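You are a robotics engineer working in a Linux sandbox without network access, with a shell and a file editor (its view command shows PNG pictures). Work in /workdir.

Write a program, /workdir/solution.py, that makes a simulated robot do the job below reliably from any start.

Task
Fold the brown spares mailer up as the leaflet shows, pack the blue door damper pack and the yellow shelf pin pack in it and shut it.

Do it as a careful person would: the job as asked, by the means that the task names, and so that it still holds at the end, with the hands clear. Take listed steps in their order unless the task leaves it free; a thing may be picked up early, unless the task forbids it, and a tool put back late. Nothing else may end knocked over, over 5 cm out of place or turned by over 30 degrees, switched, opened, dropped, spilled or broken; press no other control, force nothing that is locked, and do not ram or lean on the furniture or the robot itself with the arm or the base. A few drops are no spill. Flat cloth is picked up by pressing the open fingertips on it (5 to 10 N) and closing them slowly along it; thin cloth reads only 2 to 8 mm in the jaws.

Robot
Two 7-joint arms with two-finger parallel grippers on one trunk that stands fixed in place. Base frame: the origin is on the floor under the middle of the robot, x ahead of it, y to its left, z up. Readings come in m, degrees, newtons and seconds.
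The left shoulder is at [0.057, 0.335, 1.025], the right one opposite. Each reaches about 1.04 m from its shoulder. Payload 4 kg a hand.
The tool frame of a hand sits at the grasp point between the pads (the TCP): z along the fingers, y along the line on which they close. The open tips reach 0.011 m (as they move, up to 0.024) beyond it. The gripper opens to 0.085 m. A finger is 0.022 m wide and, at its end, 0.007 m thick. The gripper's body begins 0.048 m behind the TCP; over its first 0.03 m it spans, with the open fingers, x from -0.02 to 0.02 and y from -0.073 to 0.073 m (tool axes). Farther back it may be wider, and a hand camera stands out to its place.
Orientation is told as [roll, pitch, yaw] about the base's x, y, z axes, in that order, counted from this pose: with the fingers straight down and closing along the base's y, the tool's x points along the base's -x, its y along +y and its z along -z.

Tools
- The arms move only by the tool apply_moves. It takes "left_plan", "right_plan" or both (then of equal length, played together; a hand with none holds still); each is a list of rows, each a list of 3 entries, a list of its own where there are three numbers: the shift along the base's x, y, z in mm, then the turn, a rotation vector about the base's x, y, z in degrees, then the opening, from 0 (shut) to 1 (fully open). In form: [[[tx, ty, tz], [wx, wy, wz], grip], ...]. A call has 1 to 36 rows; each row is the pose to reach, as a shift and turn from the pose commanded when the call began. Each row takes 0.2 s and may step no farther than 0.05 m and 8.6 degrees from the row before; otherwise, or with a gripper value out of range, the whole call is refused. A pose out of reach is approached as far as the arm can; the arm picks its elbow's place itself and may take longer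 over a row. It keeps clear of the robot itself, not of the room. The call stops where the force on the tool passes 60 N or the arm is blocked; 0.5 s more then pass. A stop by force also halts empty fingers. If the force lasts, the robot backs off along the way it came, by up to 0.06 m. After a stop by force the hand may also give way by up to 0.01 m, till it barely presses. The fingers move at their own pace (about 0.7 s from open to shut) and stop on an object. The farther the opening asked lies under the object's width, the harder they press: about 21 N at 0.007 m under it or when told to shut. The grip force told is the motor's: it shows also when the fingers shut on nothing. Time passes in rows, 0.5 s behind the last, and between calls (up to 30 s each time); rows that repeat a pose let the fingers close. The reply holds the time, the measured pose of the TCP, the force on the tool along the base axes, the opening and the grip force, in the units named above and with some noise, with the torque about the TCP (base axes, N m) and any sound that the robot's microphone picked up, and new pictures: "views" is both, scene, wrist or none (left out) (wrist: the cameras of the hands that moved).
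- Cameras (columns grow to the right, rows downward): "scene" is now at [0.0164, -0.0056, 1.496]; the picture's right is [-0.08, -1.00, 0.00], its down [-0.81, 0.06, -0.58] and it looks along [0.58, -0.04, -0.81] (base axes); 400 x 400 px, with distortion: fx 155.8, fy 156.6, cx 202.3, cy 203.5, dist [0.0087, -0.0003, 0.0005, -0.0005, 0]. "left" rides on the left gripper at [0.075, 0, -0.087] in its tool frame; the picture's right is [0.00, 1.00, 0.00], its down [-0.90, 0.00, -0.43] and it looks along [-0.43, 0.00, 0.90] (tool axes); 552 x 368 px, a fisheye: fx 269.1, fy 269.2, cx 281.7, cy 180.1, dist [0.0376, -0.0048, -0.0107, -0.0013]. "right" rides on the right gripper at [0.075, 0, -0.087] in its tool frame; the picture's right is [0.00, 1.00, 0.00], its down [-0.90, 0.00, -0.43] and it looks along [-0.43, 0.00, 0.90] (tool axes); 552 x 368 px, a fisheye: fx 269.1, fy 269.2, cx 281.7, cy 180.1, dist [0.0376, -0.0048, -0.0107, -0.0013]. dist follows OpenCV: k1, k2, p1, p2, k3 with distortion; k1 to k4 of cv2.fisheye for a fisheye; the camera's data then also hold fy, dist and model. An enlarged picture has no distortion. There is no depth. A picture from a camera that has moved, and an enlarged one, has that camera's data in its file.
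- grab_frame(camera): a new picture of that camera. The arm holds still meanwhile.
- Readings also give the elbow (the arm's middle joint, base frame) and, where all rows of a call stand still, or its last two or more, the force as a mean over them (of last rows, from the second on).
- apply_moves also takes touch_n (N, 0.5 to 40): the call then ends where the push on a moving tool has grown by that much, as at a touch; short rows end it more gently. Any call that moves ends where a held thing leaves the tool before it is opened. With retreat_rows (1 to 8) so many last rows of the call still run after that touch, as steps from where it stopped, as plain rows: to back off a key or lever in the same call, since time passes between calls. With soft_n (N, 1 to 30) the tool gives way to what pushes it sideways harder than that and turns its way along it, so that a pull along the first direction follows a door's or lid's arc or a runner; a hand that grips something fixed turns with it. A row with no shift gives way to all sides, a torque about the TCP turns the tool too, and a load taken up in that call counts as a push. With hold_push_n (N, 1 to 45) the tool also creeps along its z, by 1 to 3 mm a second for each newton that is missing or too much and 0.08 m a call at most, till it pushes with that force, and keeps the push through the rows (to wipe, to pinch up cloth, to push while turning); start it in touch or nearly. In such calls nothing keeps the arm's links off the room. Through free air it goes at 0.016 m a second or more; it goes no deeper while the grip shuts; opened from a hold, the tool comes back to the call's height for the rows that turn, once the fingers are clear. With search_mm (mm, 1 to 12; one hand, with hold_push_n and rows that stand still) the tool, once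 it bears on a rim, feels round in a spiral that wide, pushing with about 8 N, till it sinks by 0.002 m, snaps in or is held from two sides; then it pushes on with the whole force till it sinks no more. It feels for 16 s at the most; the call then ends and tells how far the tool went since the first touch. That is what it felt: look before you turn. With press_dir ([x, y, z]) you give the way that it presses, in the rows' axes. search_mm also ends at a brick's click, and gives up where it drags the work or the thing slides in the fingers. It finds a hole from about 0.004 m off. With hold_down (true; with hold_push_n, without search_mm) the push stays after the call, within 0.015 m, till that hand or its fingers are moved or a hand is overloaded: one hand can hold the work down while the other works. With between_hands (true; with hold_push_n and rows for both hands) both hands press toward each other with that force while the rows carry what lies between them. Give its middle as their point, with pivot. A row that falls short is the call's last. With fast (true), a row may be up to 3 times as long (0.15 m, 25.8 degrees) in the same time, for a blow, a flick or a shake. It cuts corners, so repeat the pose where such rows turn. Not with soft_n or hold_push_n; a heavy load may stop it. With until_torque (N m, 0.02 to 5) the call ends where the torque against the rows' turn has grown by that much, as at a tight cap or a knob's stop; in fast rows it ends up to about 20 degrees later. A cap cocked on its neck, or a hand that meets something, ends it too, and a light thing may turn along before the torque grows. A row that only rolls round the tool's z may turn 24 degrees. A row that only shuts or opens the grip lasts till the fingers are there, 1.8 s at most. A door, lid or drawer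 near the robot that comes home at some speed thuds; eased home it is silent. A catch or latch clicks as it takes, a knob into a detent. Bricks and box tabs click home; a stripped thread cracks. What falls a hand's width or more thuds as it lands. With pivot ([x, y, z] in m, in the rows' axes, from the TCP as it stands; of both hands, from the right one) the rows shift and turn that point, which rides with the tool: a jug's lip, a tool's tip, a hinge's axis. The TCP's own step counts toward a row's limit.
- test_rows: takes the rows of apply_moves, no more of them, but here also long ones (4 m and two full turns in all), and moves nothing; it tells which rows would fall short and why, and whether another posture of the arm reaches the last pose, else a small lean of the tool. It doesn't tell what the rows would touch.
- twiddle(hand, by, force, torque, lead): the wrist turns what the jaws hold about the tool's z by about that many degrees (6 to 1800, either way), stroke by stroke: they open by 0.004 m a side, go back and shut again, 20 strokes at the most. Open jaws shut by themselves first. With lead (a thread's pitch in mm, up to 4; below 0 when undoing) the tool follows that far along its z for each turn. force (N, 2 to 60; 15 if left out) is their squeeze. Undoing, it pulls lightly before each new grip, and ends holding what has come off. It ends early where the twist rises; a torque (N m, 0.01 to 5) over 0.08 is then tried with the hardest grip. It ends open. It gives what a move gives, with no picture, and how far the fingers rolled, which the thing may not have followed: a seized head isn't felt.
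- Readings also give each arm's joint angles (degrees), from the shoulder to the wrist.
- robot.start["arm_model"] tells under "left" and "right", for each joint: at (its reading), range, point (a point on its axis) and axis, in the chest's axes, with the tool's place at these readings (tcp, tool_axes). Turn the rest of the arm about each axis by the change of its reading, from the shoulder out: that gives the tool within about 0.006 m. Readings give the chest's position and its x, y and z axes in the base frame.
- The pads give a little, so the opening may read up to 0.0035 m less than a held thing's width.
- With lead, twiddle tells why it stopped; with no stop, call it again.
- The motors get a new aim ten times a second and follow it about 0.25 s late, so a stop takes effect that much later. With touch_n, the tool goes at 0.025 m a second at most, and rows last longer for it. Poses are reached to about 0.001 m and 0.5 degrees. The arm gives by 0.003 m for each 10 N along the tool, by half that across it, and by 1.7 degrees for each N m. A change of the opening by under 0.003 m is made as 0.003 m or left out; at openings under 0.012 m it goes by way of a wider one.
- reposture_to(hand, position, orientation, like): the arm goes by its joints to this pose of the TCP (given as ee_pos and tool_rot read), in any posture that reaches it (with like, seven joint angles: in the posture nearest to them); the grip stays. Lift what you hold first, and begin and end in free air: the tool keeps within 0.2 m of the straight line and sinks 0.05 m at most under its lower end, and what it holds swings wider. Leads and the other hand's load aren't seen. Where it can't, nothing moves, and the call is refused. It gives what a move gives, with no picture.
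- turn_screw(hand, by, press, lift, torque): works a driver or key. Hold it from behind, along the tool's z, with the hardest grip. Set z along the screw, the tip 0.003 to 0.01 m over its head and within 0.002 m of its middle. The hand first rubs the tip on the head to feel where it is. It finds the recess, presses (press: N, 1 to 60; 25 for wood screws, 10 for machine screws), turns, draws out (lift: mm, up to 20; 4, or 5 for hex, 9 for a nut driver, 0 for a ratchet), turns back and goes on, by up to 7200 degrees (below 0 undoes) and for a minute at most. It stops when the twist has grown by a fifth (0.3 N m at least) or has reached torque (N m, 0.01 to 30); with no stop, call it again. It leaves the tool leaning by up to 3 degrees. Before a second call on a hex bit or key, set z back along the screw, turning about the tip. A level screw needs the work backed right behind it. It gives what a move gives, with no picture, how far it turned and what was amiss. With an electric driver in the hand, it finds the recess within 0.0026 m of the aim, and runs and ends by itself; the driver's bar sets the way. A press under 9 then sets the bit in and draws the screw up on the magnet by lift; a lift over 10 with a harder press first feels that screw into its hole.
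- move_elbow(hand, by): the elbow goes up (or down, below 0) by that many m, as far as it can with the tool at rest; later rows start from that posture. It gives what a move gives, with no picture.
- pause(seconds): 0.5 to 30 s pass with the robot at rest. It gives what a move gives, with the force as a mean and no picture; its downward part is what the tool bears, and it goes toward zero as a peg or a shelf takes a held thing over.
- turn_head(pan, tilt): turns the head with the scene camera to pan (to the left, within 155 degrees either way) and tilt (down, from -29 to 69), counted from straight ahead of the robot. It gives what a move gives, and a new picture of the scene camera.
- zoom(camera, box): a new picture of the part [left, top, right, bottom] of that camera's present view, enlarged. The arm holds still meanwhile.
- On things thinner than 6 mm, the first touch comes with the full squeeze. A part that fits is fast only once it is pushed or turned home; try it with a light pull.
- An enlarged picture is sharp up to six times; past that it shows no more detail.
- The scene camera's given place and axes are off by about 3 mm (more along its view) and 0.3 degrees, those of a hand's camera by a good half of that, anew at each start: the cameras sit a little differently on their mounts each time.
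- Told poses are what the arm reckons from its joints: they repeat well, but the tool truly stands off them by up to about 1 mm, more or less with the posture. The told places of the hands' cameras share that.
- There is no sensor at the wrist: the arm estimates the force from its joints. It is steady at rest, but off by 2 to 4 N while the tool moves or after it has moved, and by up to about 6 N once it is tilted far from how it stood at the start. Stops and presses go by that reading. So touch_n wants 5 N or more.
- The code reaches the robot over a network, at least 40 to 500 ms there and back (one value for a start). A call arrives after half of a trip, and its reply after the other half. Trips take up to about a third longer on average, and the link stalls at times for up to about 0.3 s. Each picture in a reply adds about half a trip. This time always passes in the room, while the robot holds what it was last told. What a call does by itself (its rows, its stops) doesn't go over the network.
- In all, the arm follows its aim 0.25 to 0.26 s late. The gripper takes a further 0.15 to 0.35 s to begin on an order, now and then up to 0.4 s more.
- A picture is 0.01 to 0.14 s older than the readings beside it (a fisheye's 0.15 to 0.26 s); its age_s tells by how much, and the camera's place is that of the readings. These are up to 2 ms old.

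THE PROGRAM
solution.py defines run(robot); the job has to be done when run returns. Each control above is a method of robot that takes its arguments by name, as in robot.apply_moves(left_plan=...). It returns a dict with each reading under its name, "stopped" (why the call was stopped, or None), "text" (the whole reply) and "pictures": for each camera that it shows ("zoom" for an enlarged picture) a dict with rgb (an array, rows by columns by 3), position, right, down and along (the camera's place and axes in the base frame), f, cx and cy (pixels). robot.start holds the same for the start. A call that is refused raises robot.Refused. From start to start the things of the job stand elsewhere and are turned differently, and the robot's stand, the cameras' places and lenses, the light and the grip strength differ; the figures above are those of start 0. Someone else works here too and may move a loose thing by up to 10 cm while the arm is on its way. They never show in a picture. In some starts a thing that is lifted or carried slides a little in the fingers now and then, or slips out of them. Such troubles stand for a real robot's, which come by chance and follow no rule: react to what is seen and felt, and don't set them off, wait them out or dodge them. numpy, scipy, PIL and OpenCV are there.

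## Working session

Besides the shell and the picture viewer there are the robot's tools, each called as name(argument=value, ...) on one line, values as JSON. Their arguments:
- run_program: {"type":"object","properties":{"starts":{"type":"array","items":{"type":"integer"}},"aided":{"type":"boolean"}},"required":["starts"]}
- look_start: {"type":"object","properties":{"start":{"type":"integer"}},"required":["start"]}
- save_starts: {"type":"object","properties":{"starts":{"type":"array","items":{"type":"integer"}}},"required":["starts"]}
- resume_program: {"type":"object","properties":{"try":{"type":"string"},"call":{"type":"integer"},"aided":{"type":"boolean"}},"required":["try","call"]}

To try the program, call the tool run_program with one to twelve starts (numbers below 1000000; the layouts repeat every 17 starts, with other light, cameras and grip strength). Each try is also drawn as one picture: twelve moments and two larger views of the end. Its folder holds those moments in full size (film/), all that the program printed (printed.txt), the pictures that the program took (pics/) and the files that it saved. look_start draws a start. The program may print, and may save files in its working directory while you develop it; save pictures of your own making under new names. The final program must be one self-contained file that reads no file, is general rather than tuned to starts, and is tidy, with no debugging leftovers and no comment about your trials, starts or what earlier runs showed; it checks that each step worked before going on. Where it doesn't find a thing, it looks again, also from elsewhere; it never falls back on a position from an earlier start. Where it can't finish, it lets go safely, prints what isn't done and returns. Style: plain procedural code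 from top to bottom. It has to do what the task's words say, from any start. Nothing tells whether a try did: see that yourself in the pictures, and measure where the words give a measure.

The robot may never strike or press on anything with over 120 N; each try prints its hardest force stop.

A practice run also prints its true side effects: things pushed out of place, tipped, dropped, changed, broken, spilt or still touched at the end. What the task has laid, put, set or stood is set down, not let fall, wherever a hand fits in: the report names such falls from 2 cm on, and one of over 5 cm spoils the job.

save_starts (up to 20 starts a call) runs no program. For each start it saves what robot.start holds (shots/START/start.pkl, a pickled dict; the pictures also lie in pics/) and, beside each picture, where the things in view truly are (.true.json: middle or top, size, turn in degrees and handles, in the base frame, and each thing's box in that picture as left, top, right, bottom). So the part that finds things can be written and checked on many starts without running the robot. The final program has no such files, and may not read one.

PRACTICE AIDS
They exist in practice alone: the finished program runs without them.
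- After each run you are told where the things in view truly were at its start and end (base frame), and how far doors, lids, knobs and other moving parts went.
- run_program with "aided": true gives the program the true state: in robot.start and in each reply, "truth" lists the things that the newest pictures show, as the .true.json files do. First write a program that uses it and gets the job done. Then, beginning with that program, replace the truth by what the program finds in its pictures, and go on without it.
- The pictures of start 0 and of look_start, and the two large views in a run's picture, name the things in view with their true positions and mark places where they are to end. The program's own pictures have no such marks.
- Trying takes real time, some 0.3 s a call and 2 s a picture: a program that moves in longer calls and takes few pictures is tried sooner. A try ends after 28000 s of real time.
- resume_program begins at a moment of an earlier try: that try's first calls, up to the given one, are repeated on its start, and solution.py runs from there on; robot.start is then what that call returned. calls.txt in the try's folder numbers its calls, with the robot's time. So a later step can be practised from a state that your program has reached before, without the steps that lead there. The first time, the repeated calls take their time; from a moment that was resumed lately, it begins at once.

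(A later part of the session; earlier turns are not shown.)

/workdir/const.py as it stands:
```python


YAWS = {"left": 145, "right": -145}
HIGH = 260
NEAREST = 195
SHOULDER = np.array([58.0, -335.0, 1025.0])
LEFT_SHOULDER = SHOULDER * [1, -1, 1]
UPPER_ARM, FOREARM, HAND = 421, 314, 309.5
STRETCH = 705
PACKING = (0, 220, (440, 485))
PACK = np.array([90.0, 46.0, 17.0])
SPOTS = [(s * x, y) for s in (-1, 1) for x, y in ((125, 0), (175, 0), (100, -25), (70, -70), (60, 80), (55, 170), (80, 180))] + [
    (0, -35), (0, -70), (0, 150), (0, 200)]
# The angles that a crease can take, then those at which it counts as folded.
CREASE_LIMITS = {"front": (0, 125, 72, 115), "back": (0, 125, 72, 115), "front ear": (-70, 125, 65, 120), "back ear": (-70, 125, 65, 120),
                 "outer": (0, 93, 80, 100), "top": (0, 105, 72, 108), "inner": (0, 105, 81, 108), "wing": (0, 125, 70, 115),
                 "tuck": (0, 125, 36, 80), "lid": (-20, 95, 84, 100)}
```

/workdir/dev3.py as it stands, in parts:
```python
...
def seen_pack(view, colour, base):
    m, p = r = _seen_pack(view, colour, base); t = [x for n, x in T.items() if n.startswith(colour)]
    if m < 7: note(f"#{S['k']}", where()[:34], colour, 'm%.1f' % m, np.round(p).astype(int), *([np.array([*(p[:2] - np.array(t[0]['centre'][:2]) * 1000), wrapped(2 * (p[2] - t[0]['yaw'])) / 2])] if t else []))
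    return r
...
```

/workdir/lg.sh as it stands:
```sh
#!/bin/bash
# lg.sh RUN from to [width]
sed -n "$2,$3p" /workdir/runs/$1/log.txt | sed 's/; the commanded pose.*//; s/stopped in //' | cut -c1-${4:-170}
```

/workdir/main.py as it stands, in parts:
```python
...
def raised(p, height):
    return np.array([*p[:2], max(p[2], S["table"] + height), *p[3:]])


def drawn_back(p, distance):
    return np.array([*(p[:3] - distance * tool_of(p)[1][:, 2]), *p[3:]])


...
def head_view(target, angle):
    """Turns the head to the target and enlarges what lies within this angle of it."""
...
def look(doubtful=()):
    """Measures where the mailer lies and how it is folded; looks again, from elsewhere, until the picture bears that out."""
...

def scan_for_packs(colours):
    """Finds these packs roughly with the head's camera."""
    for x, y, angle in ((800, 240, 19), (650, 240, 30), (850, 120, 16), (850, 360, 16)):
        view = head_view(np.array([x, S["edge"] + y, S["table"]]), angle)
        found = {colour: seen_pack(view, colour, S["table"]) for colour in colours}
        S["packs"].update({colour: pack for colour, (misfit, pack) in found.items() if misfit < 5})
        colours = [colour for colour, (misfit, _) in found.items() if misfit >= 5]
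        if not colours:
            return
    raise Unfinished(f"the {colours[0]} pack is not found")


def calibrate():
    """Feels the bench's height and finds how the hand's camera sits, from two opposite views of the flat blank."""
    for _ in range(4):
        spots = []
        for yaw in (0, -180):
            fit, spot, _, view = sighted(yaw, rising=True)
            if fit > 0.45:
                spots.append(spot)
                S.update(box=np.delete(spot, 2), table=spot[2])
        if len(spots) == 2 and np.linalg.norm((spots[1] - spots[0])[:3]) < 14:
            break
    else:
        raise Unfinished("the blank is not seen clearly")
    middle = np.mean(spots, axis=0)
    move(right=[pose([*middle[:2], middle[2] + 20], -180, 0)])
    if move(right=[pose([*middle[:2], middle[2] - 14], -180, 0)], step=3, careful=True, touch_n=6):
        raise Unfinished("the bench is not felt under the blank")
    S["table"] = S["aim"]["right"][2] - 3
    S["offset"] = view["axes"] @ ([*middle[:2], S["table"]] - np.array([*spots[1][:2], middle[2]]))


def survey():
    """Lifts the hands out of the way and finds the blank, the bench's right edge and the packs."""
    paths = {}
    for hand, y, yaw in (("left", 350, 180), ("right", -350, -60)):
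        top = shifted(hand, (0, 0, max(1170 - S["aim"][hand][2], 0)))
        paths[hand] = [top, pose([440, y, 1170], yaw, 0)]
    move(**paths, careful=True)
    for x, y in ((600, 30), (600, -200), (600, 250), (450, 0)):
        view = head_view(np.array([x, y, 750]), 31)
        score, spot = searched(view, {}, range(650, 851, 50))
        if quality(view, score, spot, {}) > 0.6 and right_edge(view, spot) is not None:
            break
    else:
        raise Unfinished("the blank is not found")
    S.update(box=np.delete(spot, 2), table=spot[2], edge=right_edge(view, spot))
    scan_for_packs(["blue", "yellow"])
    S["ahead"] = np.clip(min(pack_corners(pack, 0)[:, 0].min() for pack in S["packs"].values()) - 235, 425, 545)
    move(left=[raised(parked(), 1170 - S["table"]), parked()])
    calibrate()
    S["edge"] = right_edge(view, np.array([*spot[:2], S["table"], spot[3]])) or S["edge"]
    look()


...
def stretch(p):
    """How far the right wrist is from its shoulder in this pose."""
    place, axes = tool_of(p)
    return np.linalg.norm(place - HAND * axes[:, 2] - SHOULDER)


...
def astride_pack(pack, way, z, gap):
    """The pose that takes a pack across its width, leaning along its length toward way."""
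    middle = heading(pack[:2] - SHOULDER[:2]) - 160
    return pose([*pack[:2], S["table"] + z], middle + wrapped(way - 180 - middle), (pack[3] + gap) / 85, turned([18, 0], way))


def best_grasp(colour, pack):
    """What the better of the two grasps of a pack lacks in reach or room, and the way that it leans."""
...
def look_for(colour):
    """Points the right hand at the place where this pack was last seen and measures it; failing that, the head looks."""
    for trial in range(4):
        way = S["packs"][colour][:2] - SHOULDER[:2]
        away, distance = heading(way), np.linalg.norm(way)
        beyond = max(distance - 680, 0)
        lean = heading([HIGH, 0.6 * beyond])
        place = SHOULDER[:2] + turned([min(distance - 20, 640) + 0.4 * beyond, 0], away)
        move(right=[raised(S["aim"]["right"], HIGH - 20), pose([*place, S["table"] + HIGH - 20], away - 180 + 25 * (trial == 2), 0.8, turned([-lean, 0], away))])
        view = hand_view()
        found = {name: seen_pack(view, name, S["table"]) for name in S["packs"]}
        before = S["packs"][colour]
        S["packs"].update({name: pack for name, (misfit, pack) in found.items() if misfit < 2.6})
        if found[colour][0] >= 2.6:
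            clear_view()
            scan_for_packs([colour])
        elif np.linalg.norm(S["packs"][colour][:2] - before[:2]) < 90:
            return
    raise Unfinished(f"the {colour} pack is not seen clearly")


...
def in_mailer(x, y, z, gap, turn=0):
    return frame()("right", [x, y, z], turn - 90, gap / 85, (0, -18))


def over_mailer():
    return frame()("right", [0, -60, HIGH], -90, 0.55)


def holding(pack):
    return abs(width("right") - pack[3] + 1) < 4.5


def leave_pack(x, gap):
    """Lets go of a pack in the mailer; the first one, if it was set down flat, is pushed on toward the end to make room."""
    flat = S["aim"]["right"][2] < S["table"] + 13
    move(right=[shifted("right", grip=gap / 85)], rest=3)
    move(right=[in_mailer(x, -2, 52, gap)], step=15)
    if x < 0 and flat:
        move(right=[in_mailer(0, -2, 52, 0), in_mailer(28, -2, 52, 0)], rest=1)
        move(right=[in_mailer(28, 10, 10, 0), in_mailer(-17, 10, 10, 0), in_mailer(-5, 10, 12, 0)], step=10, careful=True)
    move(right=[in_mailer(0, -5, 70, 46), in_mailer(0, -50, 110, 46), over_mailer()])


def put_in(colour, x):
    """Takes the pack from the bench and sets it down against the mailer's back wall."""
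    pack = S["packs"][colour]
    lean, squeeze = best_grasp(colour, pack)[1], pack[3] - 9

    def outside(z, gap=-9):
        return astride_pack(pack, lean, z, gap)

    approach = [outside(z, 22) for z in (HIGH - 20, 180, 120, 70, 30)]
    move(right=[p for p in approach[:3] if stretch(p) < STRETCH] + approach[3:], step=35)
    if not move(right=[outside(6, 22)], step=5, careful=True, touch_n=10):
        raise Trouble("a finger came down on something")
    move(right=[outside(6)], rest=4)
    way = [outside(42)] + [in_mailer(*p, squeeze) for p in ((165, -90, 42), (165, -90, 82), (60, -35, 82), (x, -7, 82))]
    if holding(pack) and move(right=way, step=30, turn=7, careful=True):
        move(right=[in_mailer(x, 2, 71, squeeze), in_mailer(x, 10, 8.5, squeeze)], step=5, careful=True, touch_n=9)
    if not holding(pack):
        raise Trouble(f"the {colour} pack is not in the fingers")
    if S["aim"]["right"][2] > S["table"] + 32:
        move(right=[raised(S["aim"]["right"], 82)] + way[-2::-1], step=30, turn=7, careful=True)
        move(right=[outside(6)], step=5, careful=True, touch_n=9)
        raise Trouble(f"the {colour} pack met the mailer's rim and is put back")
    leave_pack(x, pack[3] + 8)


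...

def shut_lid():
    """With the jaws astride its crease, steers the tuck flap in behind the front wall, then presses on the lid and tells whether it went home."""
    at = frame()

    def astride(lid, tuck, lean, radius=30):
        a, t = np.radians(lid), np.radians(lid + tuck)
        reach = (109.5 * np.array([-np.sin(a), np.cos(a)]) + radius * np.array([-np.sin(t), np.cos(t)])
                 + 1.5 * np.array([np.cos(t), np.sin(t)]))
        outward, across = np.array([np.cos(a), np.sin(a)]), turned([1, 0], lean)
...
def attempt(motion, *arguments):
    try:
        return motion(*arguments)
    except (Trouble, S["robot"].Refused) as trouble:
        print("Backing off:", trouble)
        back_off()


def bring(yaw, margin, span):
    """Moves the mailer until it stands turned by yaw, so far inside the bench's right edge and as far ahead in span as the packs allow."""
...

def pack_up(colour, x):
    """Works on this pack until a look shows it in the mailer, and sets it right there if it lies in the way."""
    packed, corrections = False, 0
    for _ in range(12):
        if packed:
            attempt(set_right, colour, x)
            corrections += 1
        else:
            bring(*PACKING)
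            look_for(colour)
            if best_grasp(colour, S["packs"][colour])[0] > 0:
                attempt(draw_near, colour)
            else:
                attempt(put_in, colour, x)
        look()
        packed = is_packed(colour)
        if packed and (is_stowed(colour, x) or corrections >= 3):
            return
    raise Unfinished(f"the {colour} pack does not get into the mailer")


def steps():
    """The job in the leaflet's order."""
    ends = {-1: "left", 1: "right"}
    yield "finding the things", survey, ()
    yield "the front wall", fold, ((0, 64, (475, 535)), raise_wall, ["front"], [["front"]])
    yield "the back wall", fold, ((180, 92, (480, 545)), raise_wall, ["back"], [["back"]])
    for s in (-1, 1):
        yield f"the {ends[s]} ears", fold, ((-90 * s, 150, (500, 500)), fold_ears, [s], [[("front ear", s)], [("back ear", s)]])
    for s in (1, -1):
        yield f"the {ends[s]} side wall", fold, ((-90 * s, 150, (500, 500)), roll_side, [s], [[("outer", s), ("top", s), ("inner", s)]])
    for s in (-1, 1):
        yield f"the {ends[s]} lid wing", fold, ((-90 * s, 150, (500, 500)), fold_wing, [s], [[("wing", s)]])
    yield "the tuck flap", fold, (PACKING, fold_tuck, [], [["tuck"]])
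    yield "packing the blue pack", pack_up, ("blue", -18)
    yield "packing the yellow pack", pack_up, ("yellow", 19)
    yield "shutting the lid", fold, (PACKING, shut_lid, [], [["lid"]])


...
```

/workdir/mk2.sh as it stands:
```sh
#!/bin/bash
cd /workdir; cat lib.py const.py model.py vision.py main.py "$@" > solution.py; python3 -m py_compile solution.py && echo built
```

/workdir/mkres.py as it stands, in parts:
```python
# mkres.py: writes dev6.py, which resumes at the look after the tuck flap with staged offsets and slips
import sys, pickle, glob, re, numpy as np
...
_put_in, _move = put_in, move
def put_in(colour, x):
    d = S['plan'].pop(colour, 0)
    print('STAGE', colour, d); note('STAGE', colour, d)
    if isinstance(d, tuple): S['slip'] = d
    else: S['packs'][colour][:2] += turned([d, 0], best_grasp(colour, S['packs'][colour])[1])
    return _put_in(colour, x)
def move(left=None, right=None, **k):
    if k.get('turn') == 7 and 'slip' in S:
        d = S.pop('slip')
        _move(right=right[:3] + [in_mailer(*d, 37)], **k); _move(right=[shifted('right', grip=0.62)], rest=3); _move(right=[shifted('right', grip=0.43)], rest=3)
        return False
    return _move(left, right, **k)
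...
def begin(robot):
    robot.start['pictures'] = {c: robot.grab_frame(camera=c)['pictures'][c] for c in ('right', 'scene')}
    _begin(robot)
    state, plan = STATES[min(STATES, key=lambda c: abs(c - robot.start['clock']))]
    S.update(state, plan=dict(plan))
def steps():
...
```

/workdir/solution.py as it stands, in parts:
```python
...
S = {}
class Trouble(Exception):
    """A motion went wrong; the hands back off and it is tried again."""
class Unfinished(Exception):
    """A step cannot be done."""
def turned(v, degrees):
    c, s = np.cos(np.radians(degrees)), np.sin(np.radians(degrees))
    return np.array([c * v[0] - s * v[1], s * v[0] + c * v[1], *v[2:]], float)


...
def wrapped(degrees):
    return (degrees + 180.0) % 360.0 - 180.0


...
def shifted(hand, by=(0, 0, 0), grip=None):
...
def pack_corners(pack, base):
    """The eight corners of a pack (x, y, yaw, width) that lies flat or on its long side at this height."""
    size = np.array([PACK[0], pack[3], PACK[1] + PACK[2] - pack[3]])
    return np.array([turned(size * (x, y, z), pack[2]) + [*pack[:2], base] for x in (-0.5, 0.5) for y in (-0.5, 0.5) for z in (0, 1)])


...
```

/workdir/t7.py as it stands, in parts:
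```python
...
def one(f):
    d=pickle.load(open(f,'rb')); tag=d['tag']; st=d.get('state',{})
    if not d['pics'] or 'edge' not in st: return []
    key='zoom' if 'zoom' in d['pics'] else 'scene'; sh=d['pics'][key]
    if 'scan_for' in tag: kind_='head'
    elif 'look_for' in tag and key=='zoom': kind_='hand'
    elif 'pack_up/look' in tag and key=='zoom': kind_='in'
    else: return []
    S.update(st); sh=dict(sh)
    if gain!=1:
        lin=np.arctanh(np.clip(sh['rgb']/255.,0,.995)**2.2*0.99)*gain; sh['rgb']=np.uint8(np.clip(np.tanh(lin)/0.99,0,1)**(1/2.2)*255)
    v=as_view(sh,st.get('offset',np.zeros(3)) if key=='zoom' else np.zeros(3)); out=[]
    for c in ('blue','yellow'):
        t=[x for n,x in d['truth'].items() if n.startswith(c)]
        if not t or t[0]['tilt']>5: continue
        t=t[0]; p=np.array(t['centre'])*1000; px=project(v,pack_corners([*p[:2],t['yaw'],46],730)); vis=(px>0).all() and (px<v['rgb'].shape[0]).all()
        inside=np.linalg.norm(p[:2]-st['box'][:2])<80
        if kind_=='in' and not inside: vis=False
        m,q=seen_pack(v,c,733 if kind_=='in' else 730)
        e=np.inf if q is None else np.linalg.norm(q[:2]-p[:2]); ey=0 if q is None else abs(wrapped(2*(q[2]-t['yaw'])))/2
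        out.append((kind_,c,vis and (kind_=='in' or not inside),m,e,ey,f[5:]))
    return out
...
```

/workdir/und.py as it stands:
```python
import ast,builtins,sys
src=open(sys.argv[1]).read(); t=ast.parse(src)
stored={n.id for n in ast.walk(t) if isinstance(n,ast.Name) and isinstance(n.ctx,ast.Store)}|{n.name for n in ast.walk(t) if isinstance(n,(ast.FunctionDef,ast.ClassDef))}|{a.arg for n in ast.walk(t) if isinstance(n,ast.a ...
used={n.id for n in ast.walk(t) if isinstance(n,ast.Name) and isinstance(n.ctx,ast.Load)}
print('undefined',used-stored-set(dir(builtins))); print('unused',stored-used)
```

```bash
cd /workdir && cp main.py main_045.py && python3 - <<'E'
s=open('main.py').read()
def rep(a,b):
    global s
    assert s.count(a)==1,a
    s=s.replace(a,b)
i=s.index('def scan_for_packs('); j=s.index('def calibrate(')
s=s[:i]+'''def noted(colour, found, limit):
    """Notes where this pack lies if the fit is good; at the mailer, where it may lean or be half hidden, a poorer one will do."""
    misfit, pack = found
    good = misfit < limit or (misfit < 8 and np.linalg.norm(pack[:2] - S["box"][:2]) < 140)
    if good:
        S["packs"][colour] = pack
    return good


def scan_for_packs(colours):
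    """Finds these packs roughly with the head's camera."""
    for x, y, angle in ((800, 240, 19), (650, 240, 30), (850, 120, 16), (850, 360, 16), (450, 150, 22)):
        view = head_view(np.array([x, S["edge"] + y, S["table"]]), angle)
        colours = [colour for colour in colours if not noted(colour, seen_pack(view, colour, S["table"]), 4)]
        if not colours:
            return
    raise Unfinished(f"the {colours[0]} pack is not found")


'''+s[j:]
rep('''        found = {name: seen_pack(view, name, S["table"]) for name in S["packs"]}
        before = S["packs"][colour]
        S["packs"].update({name: pack for name, (misfit, pack) in found.items() if misfit < 2.6})
        if found[colour][0] >= 2.6:
''','''        before = S["packs"][colour]
        seen = [name for name in COLOURS if noted(name, seen_pack(view, name, S["table"]), 2.6)]
        if colour not in seen:
''')
rep('scan_for_packs(["blue", "yellow"])','scan_for_packs(COLOURS)')
i=s.index('def leave_pack('); j=s.index('def shut_lid():')
s=s[:i]+'''def withdraw(x, gap):
    move(right=[in_mailer(x, -2, 52, gap)], step=15)
    move(right=[in_mailer(0, -5, 70, 46), in_mailer(0, -50, 110, 46), over_mailer()])


def put_in(colour):
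    """Takes the pack from the bench, lifts it over the front wall and sets it down against the back wall."""
    pack, x = S["packs"][colour], COLOURS[colour]
    lean, squeeze = best_grasp(colour, pack)[1], pack[3] - 9

    def outside(z, gap=-9):
        return astride_pack(pack, lean, z, gap)

    approach = [outside(z, 22) for z in (HIGH - 20, 180, 120, 70, 30)]
    move(right=[p for p in approach[:3] if stretch(p) < STRETCH] + approach[3:], step=35)
    if not move(right=[outside(6, 22)], step=5, careful=True, touch_n=10):
        raise Trouble("a finger came down on something")
    move(right=[outside(6)], rest=4)
    way = [outside(42)] + [in_mailer(*p, squeeze) for p in ((165, -115, 42), (x, -122, 42), (x, -118, 82), (x, -7, 82))]
    if in_mailers_frame(pack)[0] < 110:
        way[1] = in_mailer(x, -122, 42, squeeze)
    if holding(pack) and move(right=way, step=30, turn=7, careful=True):
        move(right=[in_mailer(x, 2, 71, squeeze), in_mailer(x, 10, 8.5, squeeze)], step=5, careful=True, touch_n=9)
    if not holding(pack):
        raise Trouble(f"the {colour} pack is not in the fingers")
    if S["aim"]["right"][2] > S["table"] + 32:
        move(right=[raised(S["aim"]["right"], 82)] + way[-2::-1], step=30, turn=7, careful=True)
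        move(right=[outside(6)], step=5, careful=True, touch_n=9)
        raise Trouble(f"the {colour} pack met the mailer's rim and is put back")
    move(right=[shifted("right", grip=(pack[3] + 8) / 85)], rest=3)
    withdraw(x, pack[3] + 8)


def in_mailers_frame(pack):
    return np.array([*turned(pack[:2] - S["box"][:2], -S["box"][2]), pack[2] - S["box"][2], pack[3]])


def set_right(colour):
    """Takes hold of a pack that lies amiss in the mailer and sets it against the back wall."""
    pack, x = in_mailers_frame(S["packs"][colour]), COLOURS[colour]
    turn = np.clip(wrapped(2 * pack[2] - 180) / 2, -30, 30)
    y = np.clip(pack[1] - 5, -18, 6)
    wide, squeeze = pack[3] + 12, pack[3] - 9
    move(right=[over_mailer(), in_mailer(pack[0], -50, 110, wide), in_mailer(pack[0], y - 9, 70, wide, turn)])
    if not move(right=[in_mailer(pack[0], y, 9, wide, turn)], step=5, careful=True, touch_n=10):
        raise Trouble("a finger came down on something")
    move(right=[in_mailer(pack[0], y, 9, squeeze, turn)], rest=4)
    if not holding(pack):
        raise Trouble(f"the {colour} pack is not in the fingers")
    move(right=[in_mailer(pack[0], y, 13, squeeze, turn)] + [in_mailer(x, y + 12 - pack[1], z, squeeze) for z in (13, 9)],
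         step=5, turn=5, careful=True)
    move(right=[shifted("right", grip=(pack[3] + 8) / 85)], rest=3)
    withdraw(x, pack[3] + 8)


def push_aside(colour):
    """Pushes the first pack on toward the mailer's end, to make room for the second."""
    y = np.clip(in_mailers_frame(S["packs"][colour])[1], 0, 12)
    move(right=[over_mailer(), in_mailer(28, -50, 110, 0), in_mailer(28, -2, 52, 0)])
    move(right=[in_mailer(28, y, 10, 0), in_mailer(-17, y, 10, 0), in_mailer(-5, y, 12, 0)], step=10, careful=True)
    withdraw(0, 0)


def is_packed(colour):
    """Whether the last look shows this pack within the mailer's walls."""
    found = min((seen_pack(S["view"], colour, S["table"] + z) for z in (3, 3 + PACK[2])), key=lambda f: f[0])
    return noted(colour, found, 2.6) and np.all(np.abs(in_mailers_frame(found[1])[:2]) < [75, 40])


def stowing(colour):
    """The motion that a pack in the mailer needs to be out of the way of the tuck flap, the wings and the other pack, if any."""
    corners = pack_corners(in_mailers_frame(S["packs"][colour]), 0)
    left, right = corners[:, 0].min(), corners[:, 0].max()
    first = COLOURS[colour] < 0
    if corners[:, 1].min() < -45 or left < -79 or right > (17 if first else 79):
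        return set_right
    return push_aside if first and right > -10 else None


'''+s[j:]
i=s.index('def pack_up('); j=s.index('def steps(')
s=s[:i]+'''def pack_up(colour):
    """Works on this pack until a look shows it in the mailer, then stows it there."""
    stowings = 0
    for _ in range(16):
        if is_packed(colour):
            motion = stowing(colour)
            stowings += 1
            if motion is None or stowings > 5:
                return
        else:
            bring(*PACKING)
            look_for(colour)
            motion = draw_near if best_grasp(colour, S["packs"][colour])[0] > 0 else put_in
        attempt(motion, colour)
        look()
    raise Unfinished(f"the {colour} pack does not get into the mailer")


'''+s[j:]
rep('''    yield "packing the blue pack", pack_up, ("blue", -18)
    yield "packing the yellow pack", pack_up, ("yellow", 19)
''','''    for colour in COLOURS:
        yield f"packing the {colour} pack", pack_up, (colour,)
''')
open('main.py','w').write(s)
c=open('const.py').read()
c=c.replace('PACK = np.array([90.0, 46.0, 17.0])\n','PACK = np.array([90.0, 46.0, 17.0])\n# The packs, each with the x in the mailer at which it is set down.\nCOLOURS = {"blue": -18, "yellow": 19}\n')
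open('const.py','w').write(c)
m=open('mkres.py').read()
m=m.replace("def put_in(colour, x):","def put_in(colour):").replace("_put_in(colour, x)","_put_in(colour)").replace("right[:3] + [in_mailer(*d, 37)]","right[:4] + [in_mailer(*d, 37)]")
m=m.replace("d = S['plan'].pop(colour, 0)","d = (S['plan'].get(colour) or [0]).pop(0)").replace("plan=dict(plan))","plan={c: list(v) for c, v in plan.items()})")
open('mkres.py','w').write(m)
E
python3 mkres.py "{'041_start44': dict(blue=[(-18,-118,82),(-18,-75,82),(-18,-25,82)], yellow=[(19,-60,82),(19,-45,82)]), '041_start52': dict(blue=[(-18,-45,82)], yellow=[(19,-90,82),(19,-15,82)]), '041_start53': dict(blue=[-19], yellow=[-35,-15])}" && ./mk2.sh dev2.py dev3.py dev6.py; python3 und.py solution.py
```

```text
041_start44 call 218 636.2
041_start52 call 240 643.0
041_start53 call 270 722.1
built
undefined set()
unused {'_'}
```

```bash
cd /workdir && python3 - <<'E'
s=open('main.py').read()
a='''    if in_mailers_frame(pack)[0] < 110:
        way[1] = in_mailer(x, -122, 42, squeeze)
'''
b='''    if np.all(in_mailers_frame(pack)[:2] < [100, 0]):
        del way[1]
'''
assert a in s
open('main.py','w').write(s.replace(a,b))
m=open('mkres.py').read()
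open('mkres.py','w').write(m.replace("right[:4] + [in_mailer(*d, 37)]","right[:-1] + [in_mailer(*d, 37)]"))
E
python3 mkres.py "{'041_start44': dict(blue=[(-18,-118,82),(-18,-75,82),(-18,-25,82)], yellow=[(19,-60,82),(19,-45,82)]), '041_start52': dict(blue=[(-18,-45,82)], yellow=[(19,-90,82),(19,-15,82)]), '041_start53': dict(blue=[-19], yellow=[-35,-15])}" && ./mk2.sh dev2.py dev3.py dev6.py
```

```text
041_start44 call 218 636.2
041_start52 call 240 643.0
041_start53 call 270 722.1
built
```

resume_program(try="041_start44", call=218, aided=true)

```text
start 44: the program ran to its end; ended at 1249 s after 201 calls; force stops 0; side effects: damper pack was dropped, not set down; blue door damper pack was let fall 10 cm into its place; picture: runs/046_start44/film.png
truly, at the start (base frame, m): brown spares mailer middle [0.556, -0.113, 0.731], turned -2.0 degrees; blue door damper pack middle [0.831, -0.01, 0.738], turned -137.0 degrees; brown spares mailer inside top [0.556, -0.109, 0.733], turned -2.0 degrees; yellow shelf pin pack middle [0.851, 0.165, 0.738], turned -55.0 degrees; mailer leaflet middle [0.55, 0.334, 0.987], turned 0.0 degrees; brown spares mailer tuck flap middle [0.566, 0.138, 0.731], turned to -0.0 degrees (shut 90.0, open 0.0); brown spares mailer left lid wing middle [0.459, 0.063, 0.731], turned to 0.0 degrees (shut 90.0, open 0.0); brown spares mailer lid middle [0.563, 0.058, 0.731], turned to -0.0 degrees (shut 90.0, open 0.0); brown spares mailer front wall middle [0.552, -0.198, 0.731], turned to -0.0 degrees (shut 90.0, open 0.0); brown spares mailer left front ear middle [0.438, -0.193, 0.731], turned to -0.0 degrees (shut 90.0, open 0.0); brown spares mailer right lid wing middle [0.666, 0.054, 0.731], turned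 to 0.0 degrees (shut 90.0, open 0.0); brown spares mailer right front ear middle [0.667, -0.202, 0.731], turned to -0.0 degrees (shut 90.0, open 0.0); brown spares mailer back wall middle [0.559, -0.027, 0.731], turned to -0.0 degrees (shut 90.0, open 0.0); brown spares mailer left back ear middle [0.444, -0.024, 0.731], turned to 0.0 degrees (shut 90.0, open 0.0); brown spares mailer left outer wall middle [0.433, -0.108, 0.731], turned to -0.0 degrees (shut 90.0, open 0.0); brown spares mailer left wall top middle [0.4, -0.107, 0.731], turned to 0.0 degrees (shut 90.0, open 0.0)
truly, at the end (base frame, m): brown spares mailer middle [0.501, 0.009, 0.731], turned -5.0 degrees; blue door damper pack middle [0.442, 0.023, 0.741], turned -94.0 degrees; brown spares mailer inside top [0.502, 0.013, 0.733], turned -5.0 degrees; yellow shelf pin pack middle [0.52, -0.021, 0.741], turned 180.0 degrees; mailer leaflet middle [0.55, 0.334, 0.987], turned 0.0 degrees; brown spares mailer lid middle [0.503, 0.023, 0.827], turned to 48.0 degrees (shut 90.0, open 0.0); brown spares mailer left lid wing middle [0.419, 0.016, 0.811], turned to 89.4 degrees (shut 90.0, open 0.0); brown spares mailer tuck flap middle [0.496, -0.044, 0.868], turned to 28.0 degrees (shut 90.0, open 0.0); brown spares mailer left wall top middle [0.412, 0.017, 0.79], turned to 93.4 degrees (shut 90.0, open 0.0); brown spares mailer left back ear middle [0.415, 0.048, 0.759], turned to 89.5 degrees (shut 90.0, open 0.0); brown spares mailer back wall middle [0.507, 0.065, 0.761], turned to 90.9 degrees (shut 90.0, open 0.0); brown spares mailer left inner wall middle [0.415, 0.017, 0.761], turned to 85.9 degrees (shut 90.0, open 0.0); brown spares mailer left outer wall middle [0.408, 0.018, 0.761],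 turned to 89.5 degrees (shut 90.0, open 0.0); brown spares mailer right lid wing middle [0.582, 0.0, 0.811], turned to 92.0 degrees (shut 90.0, open 0.0); brown spares mailer left front ear middle [0.409, -0.014, 0.76], turned to 89.5 degrees (shut 90.0, open 0.0); brown spares mailer right wall top middle [0.591, 0.0, 0.79], turned to 92.8 degrees (shut 90.0, open 0.0)
truly, parts that move: brown spares mailer tuck flap turns from 90 (shut) to 0 (open) degrees: -0 at the start, -3.5 to 96.6 on the way, 28 at the end; brown spares mailer left lid wing turns from 90 (shut) to 0 (open) degrees: 0 at the start, 0 to 172 on the way, 89.4 at the end; brown spares mailer lid turns from 90 (shut) to 0 (open) degrees: -0 at the start, -16.6 to 79.7 on the way, 48 at the end; brown spares mailer front wall turns from 90 (shut) to 0 (open) degrees: -0 at the start, -0 to 165.7 on the way, 90.1 at the end; brown spares mailer left front ear turns from 90 (shut) to 0 (open) degrees: -0 at the start, -78.8 to 163.9 on the way, 89.5 at the end; brown spares mailer right lid wing turns from 90 (shut) to 0 (open) degrees: 0 at the start, 0 to 167.2 on the way, 92 at the end; brown spares mailer right front ear turns from 90 (shut) to 0 (open) degrees: -0 at the start, -78.8 to 166.9 on the way, 89.5 at the end; brown spares mailer back wall turns from 90 (shut) to 0 (open) degrees: -0 at the start, -0 to 162.7 on the way, 90.9 at the end
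STAGE blue (-18, -118, 82)
Backing off: the blue pack is not in the fingers
STAGE blue (-18, -75, 82)
Backing off: the blue pack is not in the fingers
STAGE blue (-18, -25, 82)
Backing off: the blue pack is not in the fingers
STAGE yellow (19, -60, 82)
Backing off: the yellow pack met the mailer's rim and is put back
STAGE yellow (19, -45, 82)
Backing off: the yellow pack met the mailer's rim and is put back
Backing off: a pose is out of reach
Backing off: a pose is out of reach
Backing off: a pose is out of reach
Backing off: a pose is out of reach
Backing off: a pose is out of reach
Stopped: the mailer is not seen clearly. Not done: shutting the lid
```

```bash
cd /workdir; ./lg.sh 046_start44 5 175 150 | grep -v "zoom\|turn_head\|back_off\|/look " | sed 's/pack_up\///; s/put_in\/put_in/put_in/; s/(right hand).*//' | grep "=\|STOP\|reach" | cut -c1-135
```

```text
5 655 draw_near r[338 -41 39] F[-3 -1 0] w9 ROW=90 
6 658 draw_near r[342 -39 22] F[-4 0 9] w9 b=([833,-10,738],-137,0) 
7 660 draw_near r[282 -75 21] F[2 2 8] w9 RBE=90 RFE=90 RIW=86 b=([773,-47,738],-137,0) 
8 662 draw_near r[263 -83 93] F[-1 2 0] w9 b=([770,-48,738],-137,0) 
15 685 put_in r[278 -77 11] F[-1 1 1] w45 b=([770,-48,739],-137,0) 
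16 690 put_in r[-19 -118 83] F[-2 1 -1] w45 b=([472,-94,814],-89,0) 
17 692 put_in r[-19 -118 83] F[-2 1 -1] w52 b=([473,-95,738],-89,0) heard: thud
28 721 put_in r[-17 -120 11] F[-1 1 0] w46 b=([474,-95,739],-89,0) 
29 724 put_in r[-18 -75 81] F[0 -1 1] w45 b=([473,-51,814],-90,0) 
30 726 put_in r[-18 -75 82] F[-1 0 1] w54 b=([472,-61,773],-109,59) 
31 728 put_in r[-18 -76 84] F[-1 0 1] w36 b=([464,-64,771],-103,54) 
46 765 put_in r[-35 -91 12] F[-2 0 -1] w46 b=([456,-66,769],-90,48) 
47 768 put_in r[-17 -25 82] F[-1 0 1] w46 b=([472,-1,845],-85,48) 
48 770 put_in r[-17 -23 82] F[-2 0 2] w52 M=([489,23,731],1,0) b=([478,32,741],-87,0) 
56 789 push_aside r[-5 9 12] F[-3 1 2] w0 M=([484,23,731],1,0) b=([438,31,741],-91,0) 
64 814 draw_near r[372 137 25] F[-6 -1 8] w8 y=([853,166,738],-55,0) 
65 820 draw_near r[222 -111 20] F[0 3 11] w8 y=([703,-87,738],-56,0) 
66 822 draw_near r[205 -122 93] F[-1 1 -1] w8 y=([701,-88,738],-57,0) 
73 845 put_in r[215 -113 11] F[-1 -1 0] w46 y=([701,-88,739],-57,0) 
74 852 put_in r[177 -115 42] F[0 1 -1] w46 y=([664,-91,774],137,15) 
75 856 put_in r[19 -60 81] F[-1 0 -2] w46 y=([504,-38,814],91,0) 
76 858 put_in r[19 -60 82] F[-1 0 -1] w53 b=([438,32,741],-91,0) y=([505,-51,775],82,69) 
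77 860 put_in r[20 -61 84] F[-1 2 -1] w47 y=([504,-52,775],84,68) 
78 868 put_in r[205 -114 42] F[-1 2 -1] w46 y=([698,-64,766],-108,21) 
79 870 put_in r[216 -114 43] F[-2 0 1] w46 y=([689,-68,761],-57,31) 
80 872 put_in r[217 -114 8] F[-1 -2 6] w46 y=([688,-66,740],-57,2) 
91 907 put_in r[202 -92 11] F[0 -1 1] w46 y=([689,-67,739],-58,0) 
92 913 put_in r[174 -110 42] F[0 2 0] w46 y=([660,-85,774],136,16) 
93 917 put_in r[19 -45 82] F[-1 -1 -2] w46 y=([505,-21,814],91,0) 
94 919 put_in r[20 -45 83] F[-3 0 0] w53 M=([485,23,731],1,0) b=([438,31,741],-91,0) y=([509,-12,775],90,57) 
95 921 put_in r[20 -45 85] F[-4 0 0] w46 y=([506,-11,775],90,55) 
96 929 put_in r[194 -98 42] F[-1 1 1] w46 BW=88 FW=89 LWT=93 lid=-8 RLW=161 M=([641,-122,740],58,9) b=([601,-163,749],-32,9) y=([674,-1
97 932 put_in r[203 -93 42] F[-1 1 1] w46 lid=-7 RLW=145 M=([698,-121,740],105,9) b=([702,-179,748],15,9) y=([707,-95,770],-58,4) 
98 934 put_in r[203 -93 25] F[-1 0 2] w46 RLW=143 M=([693,-124,731],113,0) b=([707,-181,741],23,0) y=([707,-95,752],-58,4) STOP row 7 (
110 975 set_right r[ 5 -27 258] F[1 1 0] w47  right hand out of reach, approached as far as the arm can: row 2 (row 2: joint 4 at its e
111 976 set_right r[ 6 -27 256] F[1 -1 1] w58  right hand out of reach, approached as far as the arm can: row 1 (row 1: joint 4 at its 
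112 979 set_right r[11 -25 200] F[0 0 0] w58  right hand out of reach, approached as far as the arm can: row 2 (row 2: joint 4 at its e
118 995 set_right r[ 6 -26 259] F[2 0 0] w47  right hand out of reach, approached as far as the arm can: row 2 (row 2: joint 4 at its e
119 997 set_right r[ 7 -27 256] F[1 0 -1] w58  right hand out of reach, approached as far as the arm can: row 1 (row 1: joint 4 at its 
120 1000 set_right r[12 -25 199] F[0 1 2] w58  right hand out of reach, approached as far as the arm can: row 2 (row 2: joint 4 at its 
126 1016 set_right r[ 5 -27 259] F[0 2 2] w47  right hand out of reach, approached as far as the arm can: row 2 (row 2: joint 4 at its 
127 1018 set_right r[ 7 -27 255] F[1 0 0] w58  right hand out of reach, approached as far as the arm can: row 1 (row 1: joint 4 at its 
128 1020 set_right r[12 -26 204] F[3 0 0] w58  right hand out of reach, approached as far as the arm can: row 2 (row 2: joint 4 at its 
134 1037 set_right r[ 5 -27 258] F[1 2 0] w47  right hand out of reach, approached as far as the arm can: row 2 (row 2: joint 4 at its 
135 1039 set_right r[ 7 -27 253] F[0 0 0] w58  right hand out of reach, approached as far as the arm can: row 1 (row 1: joint 4 at its 
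136 1040 set_right r[10 -26 216] F[1 1 0] w58  right hand out of reach, approached as far as the arm can: row 2 (row 2: joint 4 at its 
142 1055 set_right r[ 6 -26 258] F[1 1 0] w47  right hand out of reach, approached as far as the arm can: row 2 (row 2: joint 4 at its 
143 1057 set_right r[ 7 -27 256] F[1 1 0] w58  right hand out of reach, approached as far as the arm can: row 1 (row 1: joint 4 at its 
144 1060 set_right r[11 -24 199] F[1 0 3] w58  right hand out of reach, approached as far as the arm can: row 2 (row 2: joint 4 at its 
150 1076 bring/carry r[ 5 -29 258] F[-1 1 1] w31  right hand out of reach, approached as far as the arm can: row 8 (row 8: joint 4 at i
152 1080 bring/carry r[ 1 -55 28] F[2 1 -1] w3 FW=90 
153 1085 bring/carry r[194 86 25] F[0 0 1] w3 BW=90 M=([485,22,732],0,0) b=([425,30,742],-88,0) y=([506,-5,742],-174,0) 
154 1087 bring/carry r[-1 -57 20] F[1 -1 1] w47 M=([485,22,731],0,0) b=([425,30,741],-88,0) y=([506,-5,741],-174,0) 
158 1102 shut_lid/steady l[-93 -23 60] F[-7 5 29] w0 LBE=91 M=([487,20,731],0,0) b=([427,28,741],-88,0) y=([509,-6,741],-174,0) 
159 1104 shut_lid r[10 46 202] F[-2 1 4] w23 BW=89 lid=-10 TF=64 
160 1111 shut_lid r[11 -23 99] F[-3 -3 10] w71 BW=90 lid=36 TF=68 
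161 1114 shut_lid r[15 -27 72] F[1 -9 11] w72 LBE=90 lid=61 TF=55 M=([488,33,731],8,0) b=([428,33,741],-81,0) y=([513,9,741],-166,0) 
162 1120 shut_lid r[13 -64 58] F[-8 6 34] w86 lid=80 TF=17 M=([488,34,731],8,0) b=([427,34,741],-80,0) y=([513,10,741],-166,0) 
163 1122 shut_lid r[10 -77 141] F[0 1 0] w85 BW=91 lid=47 M=([492,26,732],4,0) b=([431,30,741],-85,0) y=([515,0,742],-171,0) 
164 1124 shut_lid/unsteady l[-140 90 201] F[2 1 0] w0 lid=46 M=([492,26,731],3,0) y=([515,0,741],-171,0) 
170 1148 shut_lid/steady l[-95 -22 61] F[-7 6 29] w0 LBE=91 LFE=91 M=([492,26,731],4,0) b=([432,30,741],-85,0) y=([515,-1,741],-171,0) 
171 1150 shut_lid r[ 9 -31 116] F[-1 -1 2] w40 lid=63 TF=23 
172 1153 shut_lid r[ 9 -21 97] F[1 1 0] w40 lid=74 
173 1156 shut_lid r[11 -25 71] F[-3 -5 7] w63 lid=79 M=([493,26,731],4,0) y=([516,-1,741],-171,0) 
174 1161 shut_lid r[11 -65 55] F[-7 8 32] w86 LFE=90 LLW=89 lid=80 TF=40 M=([499,15,731],-2,0) b=([439,26,741],-91,0) y=([520,-14,741],
175 1163 shut_lid r[ 9 -77 143] F[-1 0 -1] w85 lid=48 TF=28 M=([502,9,731],-5,0) b=([443,23,741],-94,0) y=([520,-21,741],180,0) 
```

```bash
cd /workdir && python3 - <<'E'
s=open('main.py').read()
a=s[s.index('    if S["aim"]["right"][2] > S["table"] + 32:'):s.index('    move(right=[shifted("right", grip=(pack[3] + 8) / 85)], rest=3)\n    withdraw(x, pack[3] + 8)\n\n\ndef in_mailers_frame')]
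b='''    height = S["aim"]["right"][2] - S["table"]
    if height > 32:
        move(right=[drawn_back(S["aim"]["right"], 150 - height), in_mailer(x, -125, 145, squeeze)], step=30, turn=7, careful=True)
        move(right=[in_mailer(x, -125, 6, squeeze)], step=5, careful=True, touch_n=9)
        raise Trouble(f"the {colour} pack met the mailer's rim and is set down before it")
'''
open('main.py','w').write(s.replace(a,b))
m=open('mkres.py').read()
open('mkres.py','w').write(m.replace("; _move(right=[shifted('right', grip=0.43)], rest=3)","; d[1] == -44 and _move(right=[shifted('right', grip=0.43)], rest=3)"))
E
python3 mkres.py "{'041_start44': dict(blue=[(-18,-60,82)], yellow=[(19,-44,82),(19,-30,82)]), '041_start52': dict(blue=[(-18,-45,82)], yellow=[(19,-90,82),(19,-15,82)]), '041_start53': dict(blue=[-28,-19], yellow=[-35,-15])}" && ./mk2.sh dev2.py dev3.py dev6.py
```

```text
041_start44 call 218 636.2
041_start52 call 240 643.0
041_start53 call 270 722.1
built
```

resume_program(try="041_start44", call=218, aided=true)

```text
start 44: the program ran to its end; ended at 755 s after 47 calls; force stops 0; side effects: blue door damper pack was let fall 3 cm into its place; picture: runs/047_start44/film.png
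truly, at the start (base frame, m): brown spares mailer middle [0.556, -0.113, 0.731], turned -2.0 degrees; blue door damper pack middle [0.831, -0.01, 0.738], turned -137.0 degrees; brown spares mailer inside top [0.556, -0.109, 0.733], turned -2.0 degrees; yellow shelf pin pack middle [0.851, 0.165, 0.738], turned -55.0 degrees; mailer leaflet middle [0.55, 0.334, 0.987], turned 0.0 degrees; brown spares mailer tuck flap middle [0.566, 0.138, 0.731], turned to -0.0 degrees (shut 90.0, open 0.0); brown spares mailer left lid wing middle [0.459, 0.063, 0.731], turned to 0.0 degrees (shut 90.0, open 0.0); brown spares mailer lid middle [0.563, 0.058, 0.731], turned to -0.0 degrees (shut 90.0, open 0.0); brown spares mailer front wall middle [0.552, -0.198, 0.731], turned to -0.0 degrees (shut 90.0, open 0.0); brown spares mailer left front ear middle [0.438, -0.193, 0.731], turned to -0.0 degrees (shut 90.0, open 0.0); brown spares mailer right lid wing middle [0.666, 0.054, 0.731], turned to 0.0 degrees (shut 90.0, open 0.0); brown spares mailer right front ear middle [0.667, -0.202, 0.731], turned to -0.0 degrees (shut 90.0, open 0.0); brown spares mailer back wall middle [0.559, -0.027, 0.731], turned to -0.0 degrees (shut 90.0, open 0.0); brown spares mailer left back ear middle [0.444, -0.024, 0.731], turned to 0.0 degrees (shut 90.0, open 0.0); brown spares mailer left outer wall middle [0.433, -0.108, 0.731], turned to -0.0 degrees (shut 90.0, open 0.0); brown spares mailer left wall top middle [0.4, -0.107, 0.731], turned to 0.0 degrees (shut 90.0, open 0.0)
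truly, at the end (base frame, m): brown spares mailer middle [0.489, 0.024, 0.731], turned 1.0 degrees; blue door damper pack middle [0.469, -0.051, 0.775], turned -96.0 degrees; brown spares mailer inside top [0.489, 0.028, 0.733], turned 1.0 degrees; yellow shelf pin pack middle [0.851, 0.165, 0.738], turned -55.0 degrees; brown spares mailer tuck flap middle [0.488, 0.067, 0.918], turned to 50.0 degrees (shut 90.0, open 0.0); brown spares mailer lid middle [0.488, 0.083, 0.845], turned to -2.6 degrees (shut 90.0, open 0.0); brown spares mailer left lid wing middle [0.407, 0.06, 0.847], turned to 90.7 degrees (shut 90.0, open 0.0); mailer leaflet middle [0.55, 0.334, 0.987], turned 0.0 degrees; brown spares mailer right lid wing middle [0.571, 0.063, 0.847], turned to 87.9 degrees (shut 90.0, open 0.0); brown spares mailer left wall top middle [0.399, 0.023, 0.79], turned to 93.5 degrees (shut 90.0, open 0.0); brown spares mailer back wall middle [0.488, 0.08, 0.761], turned to 89.8 degrees (shut 90.0, open 0.0); brown spares mailer left inner wall middle [0.403, 0.023, 0.761], turned to 85.8 degrees (shut 90.0, open 0.0); brown spares mailer left outer wall middle [0.396, 0.023, 0.761], turned to 89.5 degrees (shut 90.0, open 0.0); brown spares mailer right wall top middle [0.579, 0.025, 0.79], turned to 93.2 degrees (shut 90.0, open 0.0); brown spares mailer right inner wall middle [0.575, 0.025, 0.761], turned to 86.1 degrees (shut 90.0, open 0.0); brown spares mailer front wall middle [0.49, -0.033, 0.761], turned to 90.1 degrees (shut 90.0, open 0.0)
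truly, parts that move: brown spares mailer tuck flap turns from 90 (shut) to 0 (open) degrees: -0 at the start, -0 to 50 on the way, 50 at the end; brown spares mailer left lid wing turns from 90 (shut) to 0 (open) degrees: 0 at the start, 0 to 90.7 on the way, 90.7 at the end; brown spares mailer lid turns from 90 (shut) to 0 (open) degrees: -0 at the start, -2.6 to -0 on the way, -2.6 at the end; brown spares mailer front wall turns from 90 (shut) to 0 (open) degrees: -0 at the start, -0 to 90.1 on the way, 90.1 at the end; brown spares mailer left front ear turns from 90 (shut) to 0 (open) degrees: -0 at the start, -0 to 89.5 on the way, 89.5 at the end; brown spares mailer right lid wing turns from 90 (shut) to 0 (open) degrees: 0 at the start, 0 to 87.9 on the way, 87.9 at the end; brown spares mailer right front ear turns from 90 (shut) to 0 (open) degrees: -0 at the start, -0 to 89.5 on the way, 89.5 at the end; brown spares mailer back wall turns from 90 (shut) to 0 (open) degrees: -0 at the start, -0 to 89.8 on the way, 89.8 at the end
STAGE blue (-18, -60, 82)
Backing off: the blue pack is not in the fingers
Stopped: the blue pack is not seen clearly. Not done: packing the blue pack, packing the yellow pack, shutting the lid
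```

resume_program(try="041_start53", call=270, aided=true)

```text
start 53: the program ran to its end; ended at 910 s after 70 calls; force stops 0; side effects: none; picture: runs/048_start53/film.png
truly, at the start (base frame, m): brown spares mailer middle [0.623, 0.029, 0.731], turned 96.0 degrees; blue door damper pack middle [0.779, -0.162, 0.738], turned 175.0 degrees; brown spares mailer inside top [0.619, 0.028, 0.733], turned 96.0 degrees; yellow shelf pin pack middle [0.853, 0.042, 0.738], turned -100.0 degrees; mailer leaflet middle [0.611, 0.286, 0.987], turned -1.0 degrees; brown spares mailer left inner wall middle [0.642, -0.158, 0.731], turned to 0.0 degrees (shut 90.0, open 0.0); brown spares mailer left wall top middle [0.638, -0.126, 0.731], turned to 0.0 degrees (shut 90.0, open 0.0); brown spares mailer right back ear middle [0.527, 0.135, 0.731], turned to 0.0 degrees (shut 90.0, open 0.0); brown spares mailer left back ear middle [0.55, -0.094, 0.731], turned to 0.0 degrees (shut 90.0, open 0.0); brown spares mailer right lid wing middle [0.442, 0.115, 0.731], turned to 0.0 degrees (shut 90.0, open 0.0); brown spares mailer right outer wall middle [0.61, 0.151, 0.731], turned to -0.0 degrees (shut 90.0, open 0.0); brown spares mailer right wall top middle [0.607, 0.184, 0.731], turned to 0.0 degrees (shut 90.0, open 0.0); brown spares mailer left outer wall middle [0.635, -0.093, 0.731], turned to -0.0 degrees (shut 90.0, open 0.0); brown spares mailer right inner wall middle [0.604, 0.216, 0.731], turned to 0.0 degrees (shut 90.0, open 0.0); brown spares mailer left lid wing middle [0.463, -0.092, 0.731], turned to 0.0 degrees (shut 90.0, open 0.0); brown spares mailer back wall middle [0.537, 0.02, 0.731], turned to -0.0 degrees (shut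 90.0, open 0.0)
truly, at the end (base frame, m): brown spares mailer middle [0.466, -0.019, 0.731], turned 2.0 degrees; brown spares mailer left wall top middle [0.375, -0.022, 0.79], turned to 93.9 degrees (shut 90.0, open 0.0); brown spares mailer back wall middle [0.464, 0.037, 0.761], turned to 91.0 degrees (shut 90.0, open 0.0); brown spares mailer lid middle [0.466, -0.019, 0.788], turned to 91.4 degrees (shut 90.0, open 0.0); brown spares mailer left lid wing middle [0.383, -0.021, 0.767], turned to 89.7 degrees (shut 90.0, open 0.0); brown spares mailer left inner wall middle [0.379, -0.022, 0.761], turned to 85.3 degrees (shut 90.0, open 0.0); brown spares mailer left outer wall middle [0.372, -0.022, 0.761], turned to 89.5 degrees (shut 90.0, open 0.0); brown spares mailer right wall top middle [0.556, -0.016, 0.79], turned to 94.1 degrees (shut 90.0, open 0.0); brown spares mailer front wall middle [0.467, -0.076, 0.761], turned to 89.4 degrees (shut 90.0, open 0.0); brown spares mailer tuck flap middle [0.467, -0.073, 0.76], turned to 88.1 degrees (shut 90.0, open 0.0); brown spares mailer left front ear middle [0.377, -0.054, 0.76], turned to 89.5 degrees (shut 90.0, open 0.0); mailer leaflet middle [0.611, 0.286, 0.987], turned -1.0 degrees; brown spares mailer right lid wing middle [0.548, -0.016, 0.767], turned to 89.0 degrees (shut 90.0, open 0.0); brown spares mailer right inner wall middle [0.552, -0.016, 0.761], turned to 85.2 degrees (shut 90.0, open 0.0); brown spares mailer right front ear middle [0.557, -0.048, 0.76], turned to 89.5 degrees (shut 90.0, open 0.0); brown spares mailer right outer wall middle [0.559, -0.016, 0.761], turned to 89.6 degrees (shut 90.0, open 0.0)
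truly, parts that move: brown spares mailer left inner wall turns from 90 (shut) to 0 (open) degrees: 0 at the start, 0 to 85.4 on the way, 85.3 at the end; brown spares mailer left wall top turns from 90 (shut) to 0 (open) degrees: 0 at the start, 0 to 93.9 on the way, 93.9 at the end; brown spares mailer right back ear turns from 90 (shut) to 0 (open) degrees: 0 at the start, 0 to 0 on the way, 0 at the end; brown spares mailer left back ear turns from 90 (shut) to 0 (open) degrees: 0 at the start, 0 to 0 on the way, 0 at the end; brown spares mailer right lid wing turns from 90 (shut) to 0 (open) degrees: 0 at the start, 0 to 89 on the way, 89 at the end; brown spares mailer right outer wall turns from 90 (shut) to 0 (open) degrees: -0 at the start, -0 to 89.6 on the way, 89.6 at the end; brown spares mailer right wall top turns from 90 (shut) to 0 (open) degrees: 0 at the start, 0 to 94.2 on the way, 94.1 at the end; brown spares mailer left outer wall turns from 90 (shut) to 0 (open) degrees: -0 at the start, -0 to 90.5 on the way, 89.5 at the end
STAGE blue -28
STAGE yellow -35
The mailer is folded, packed and shut.
```

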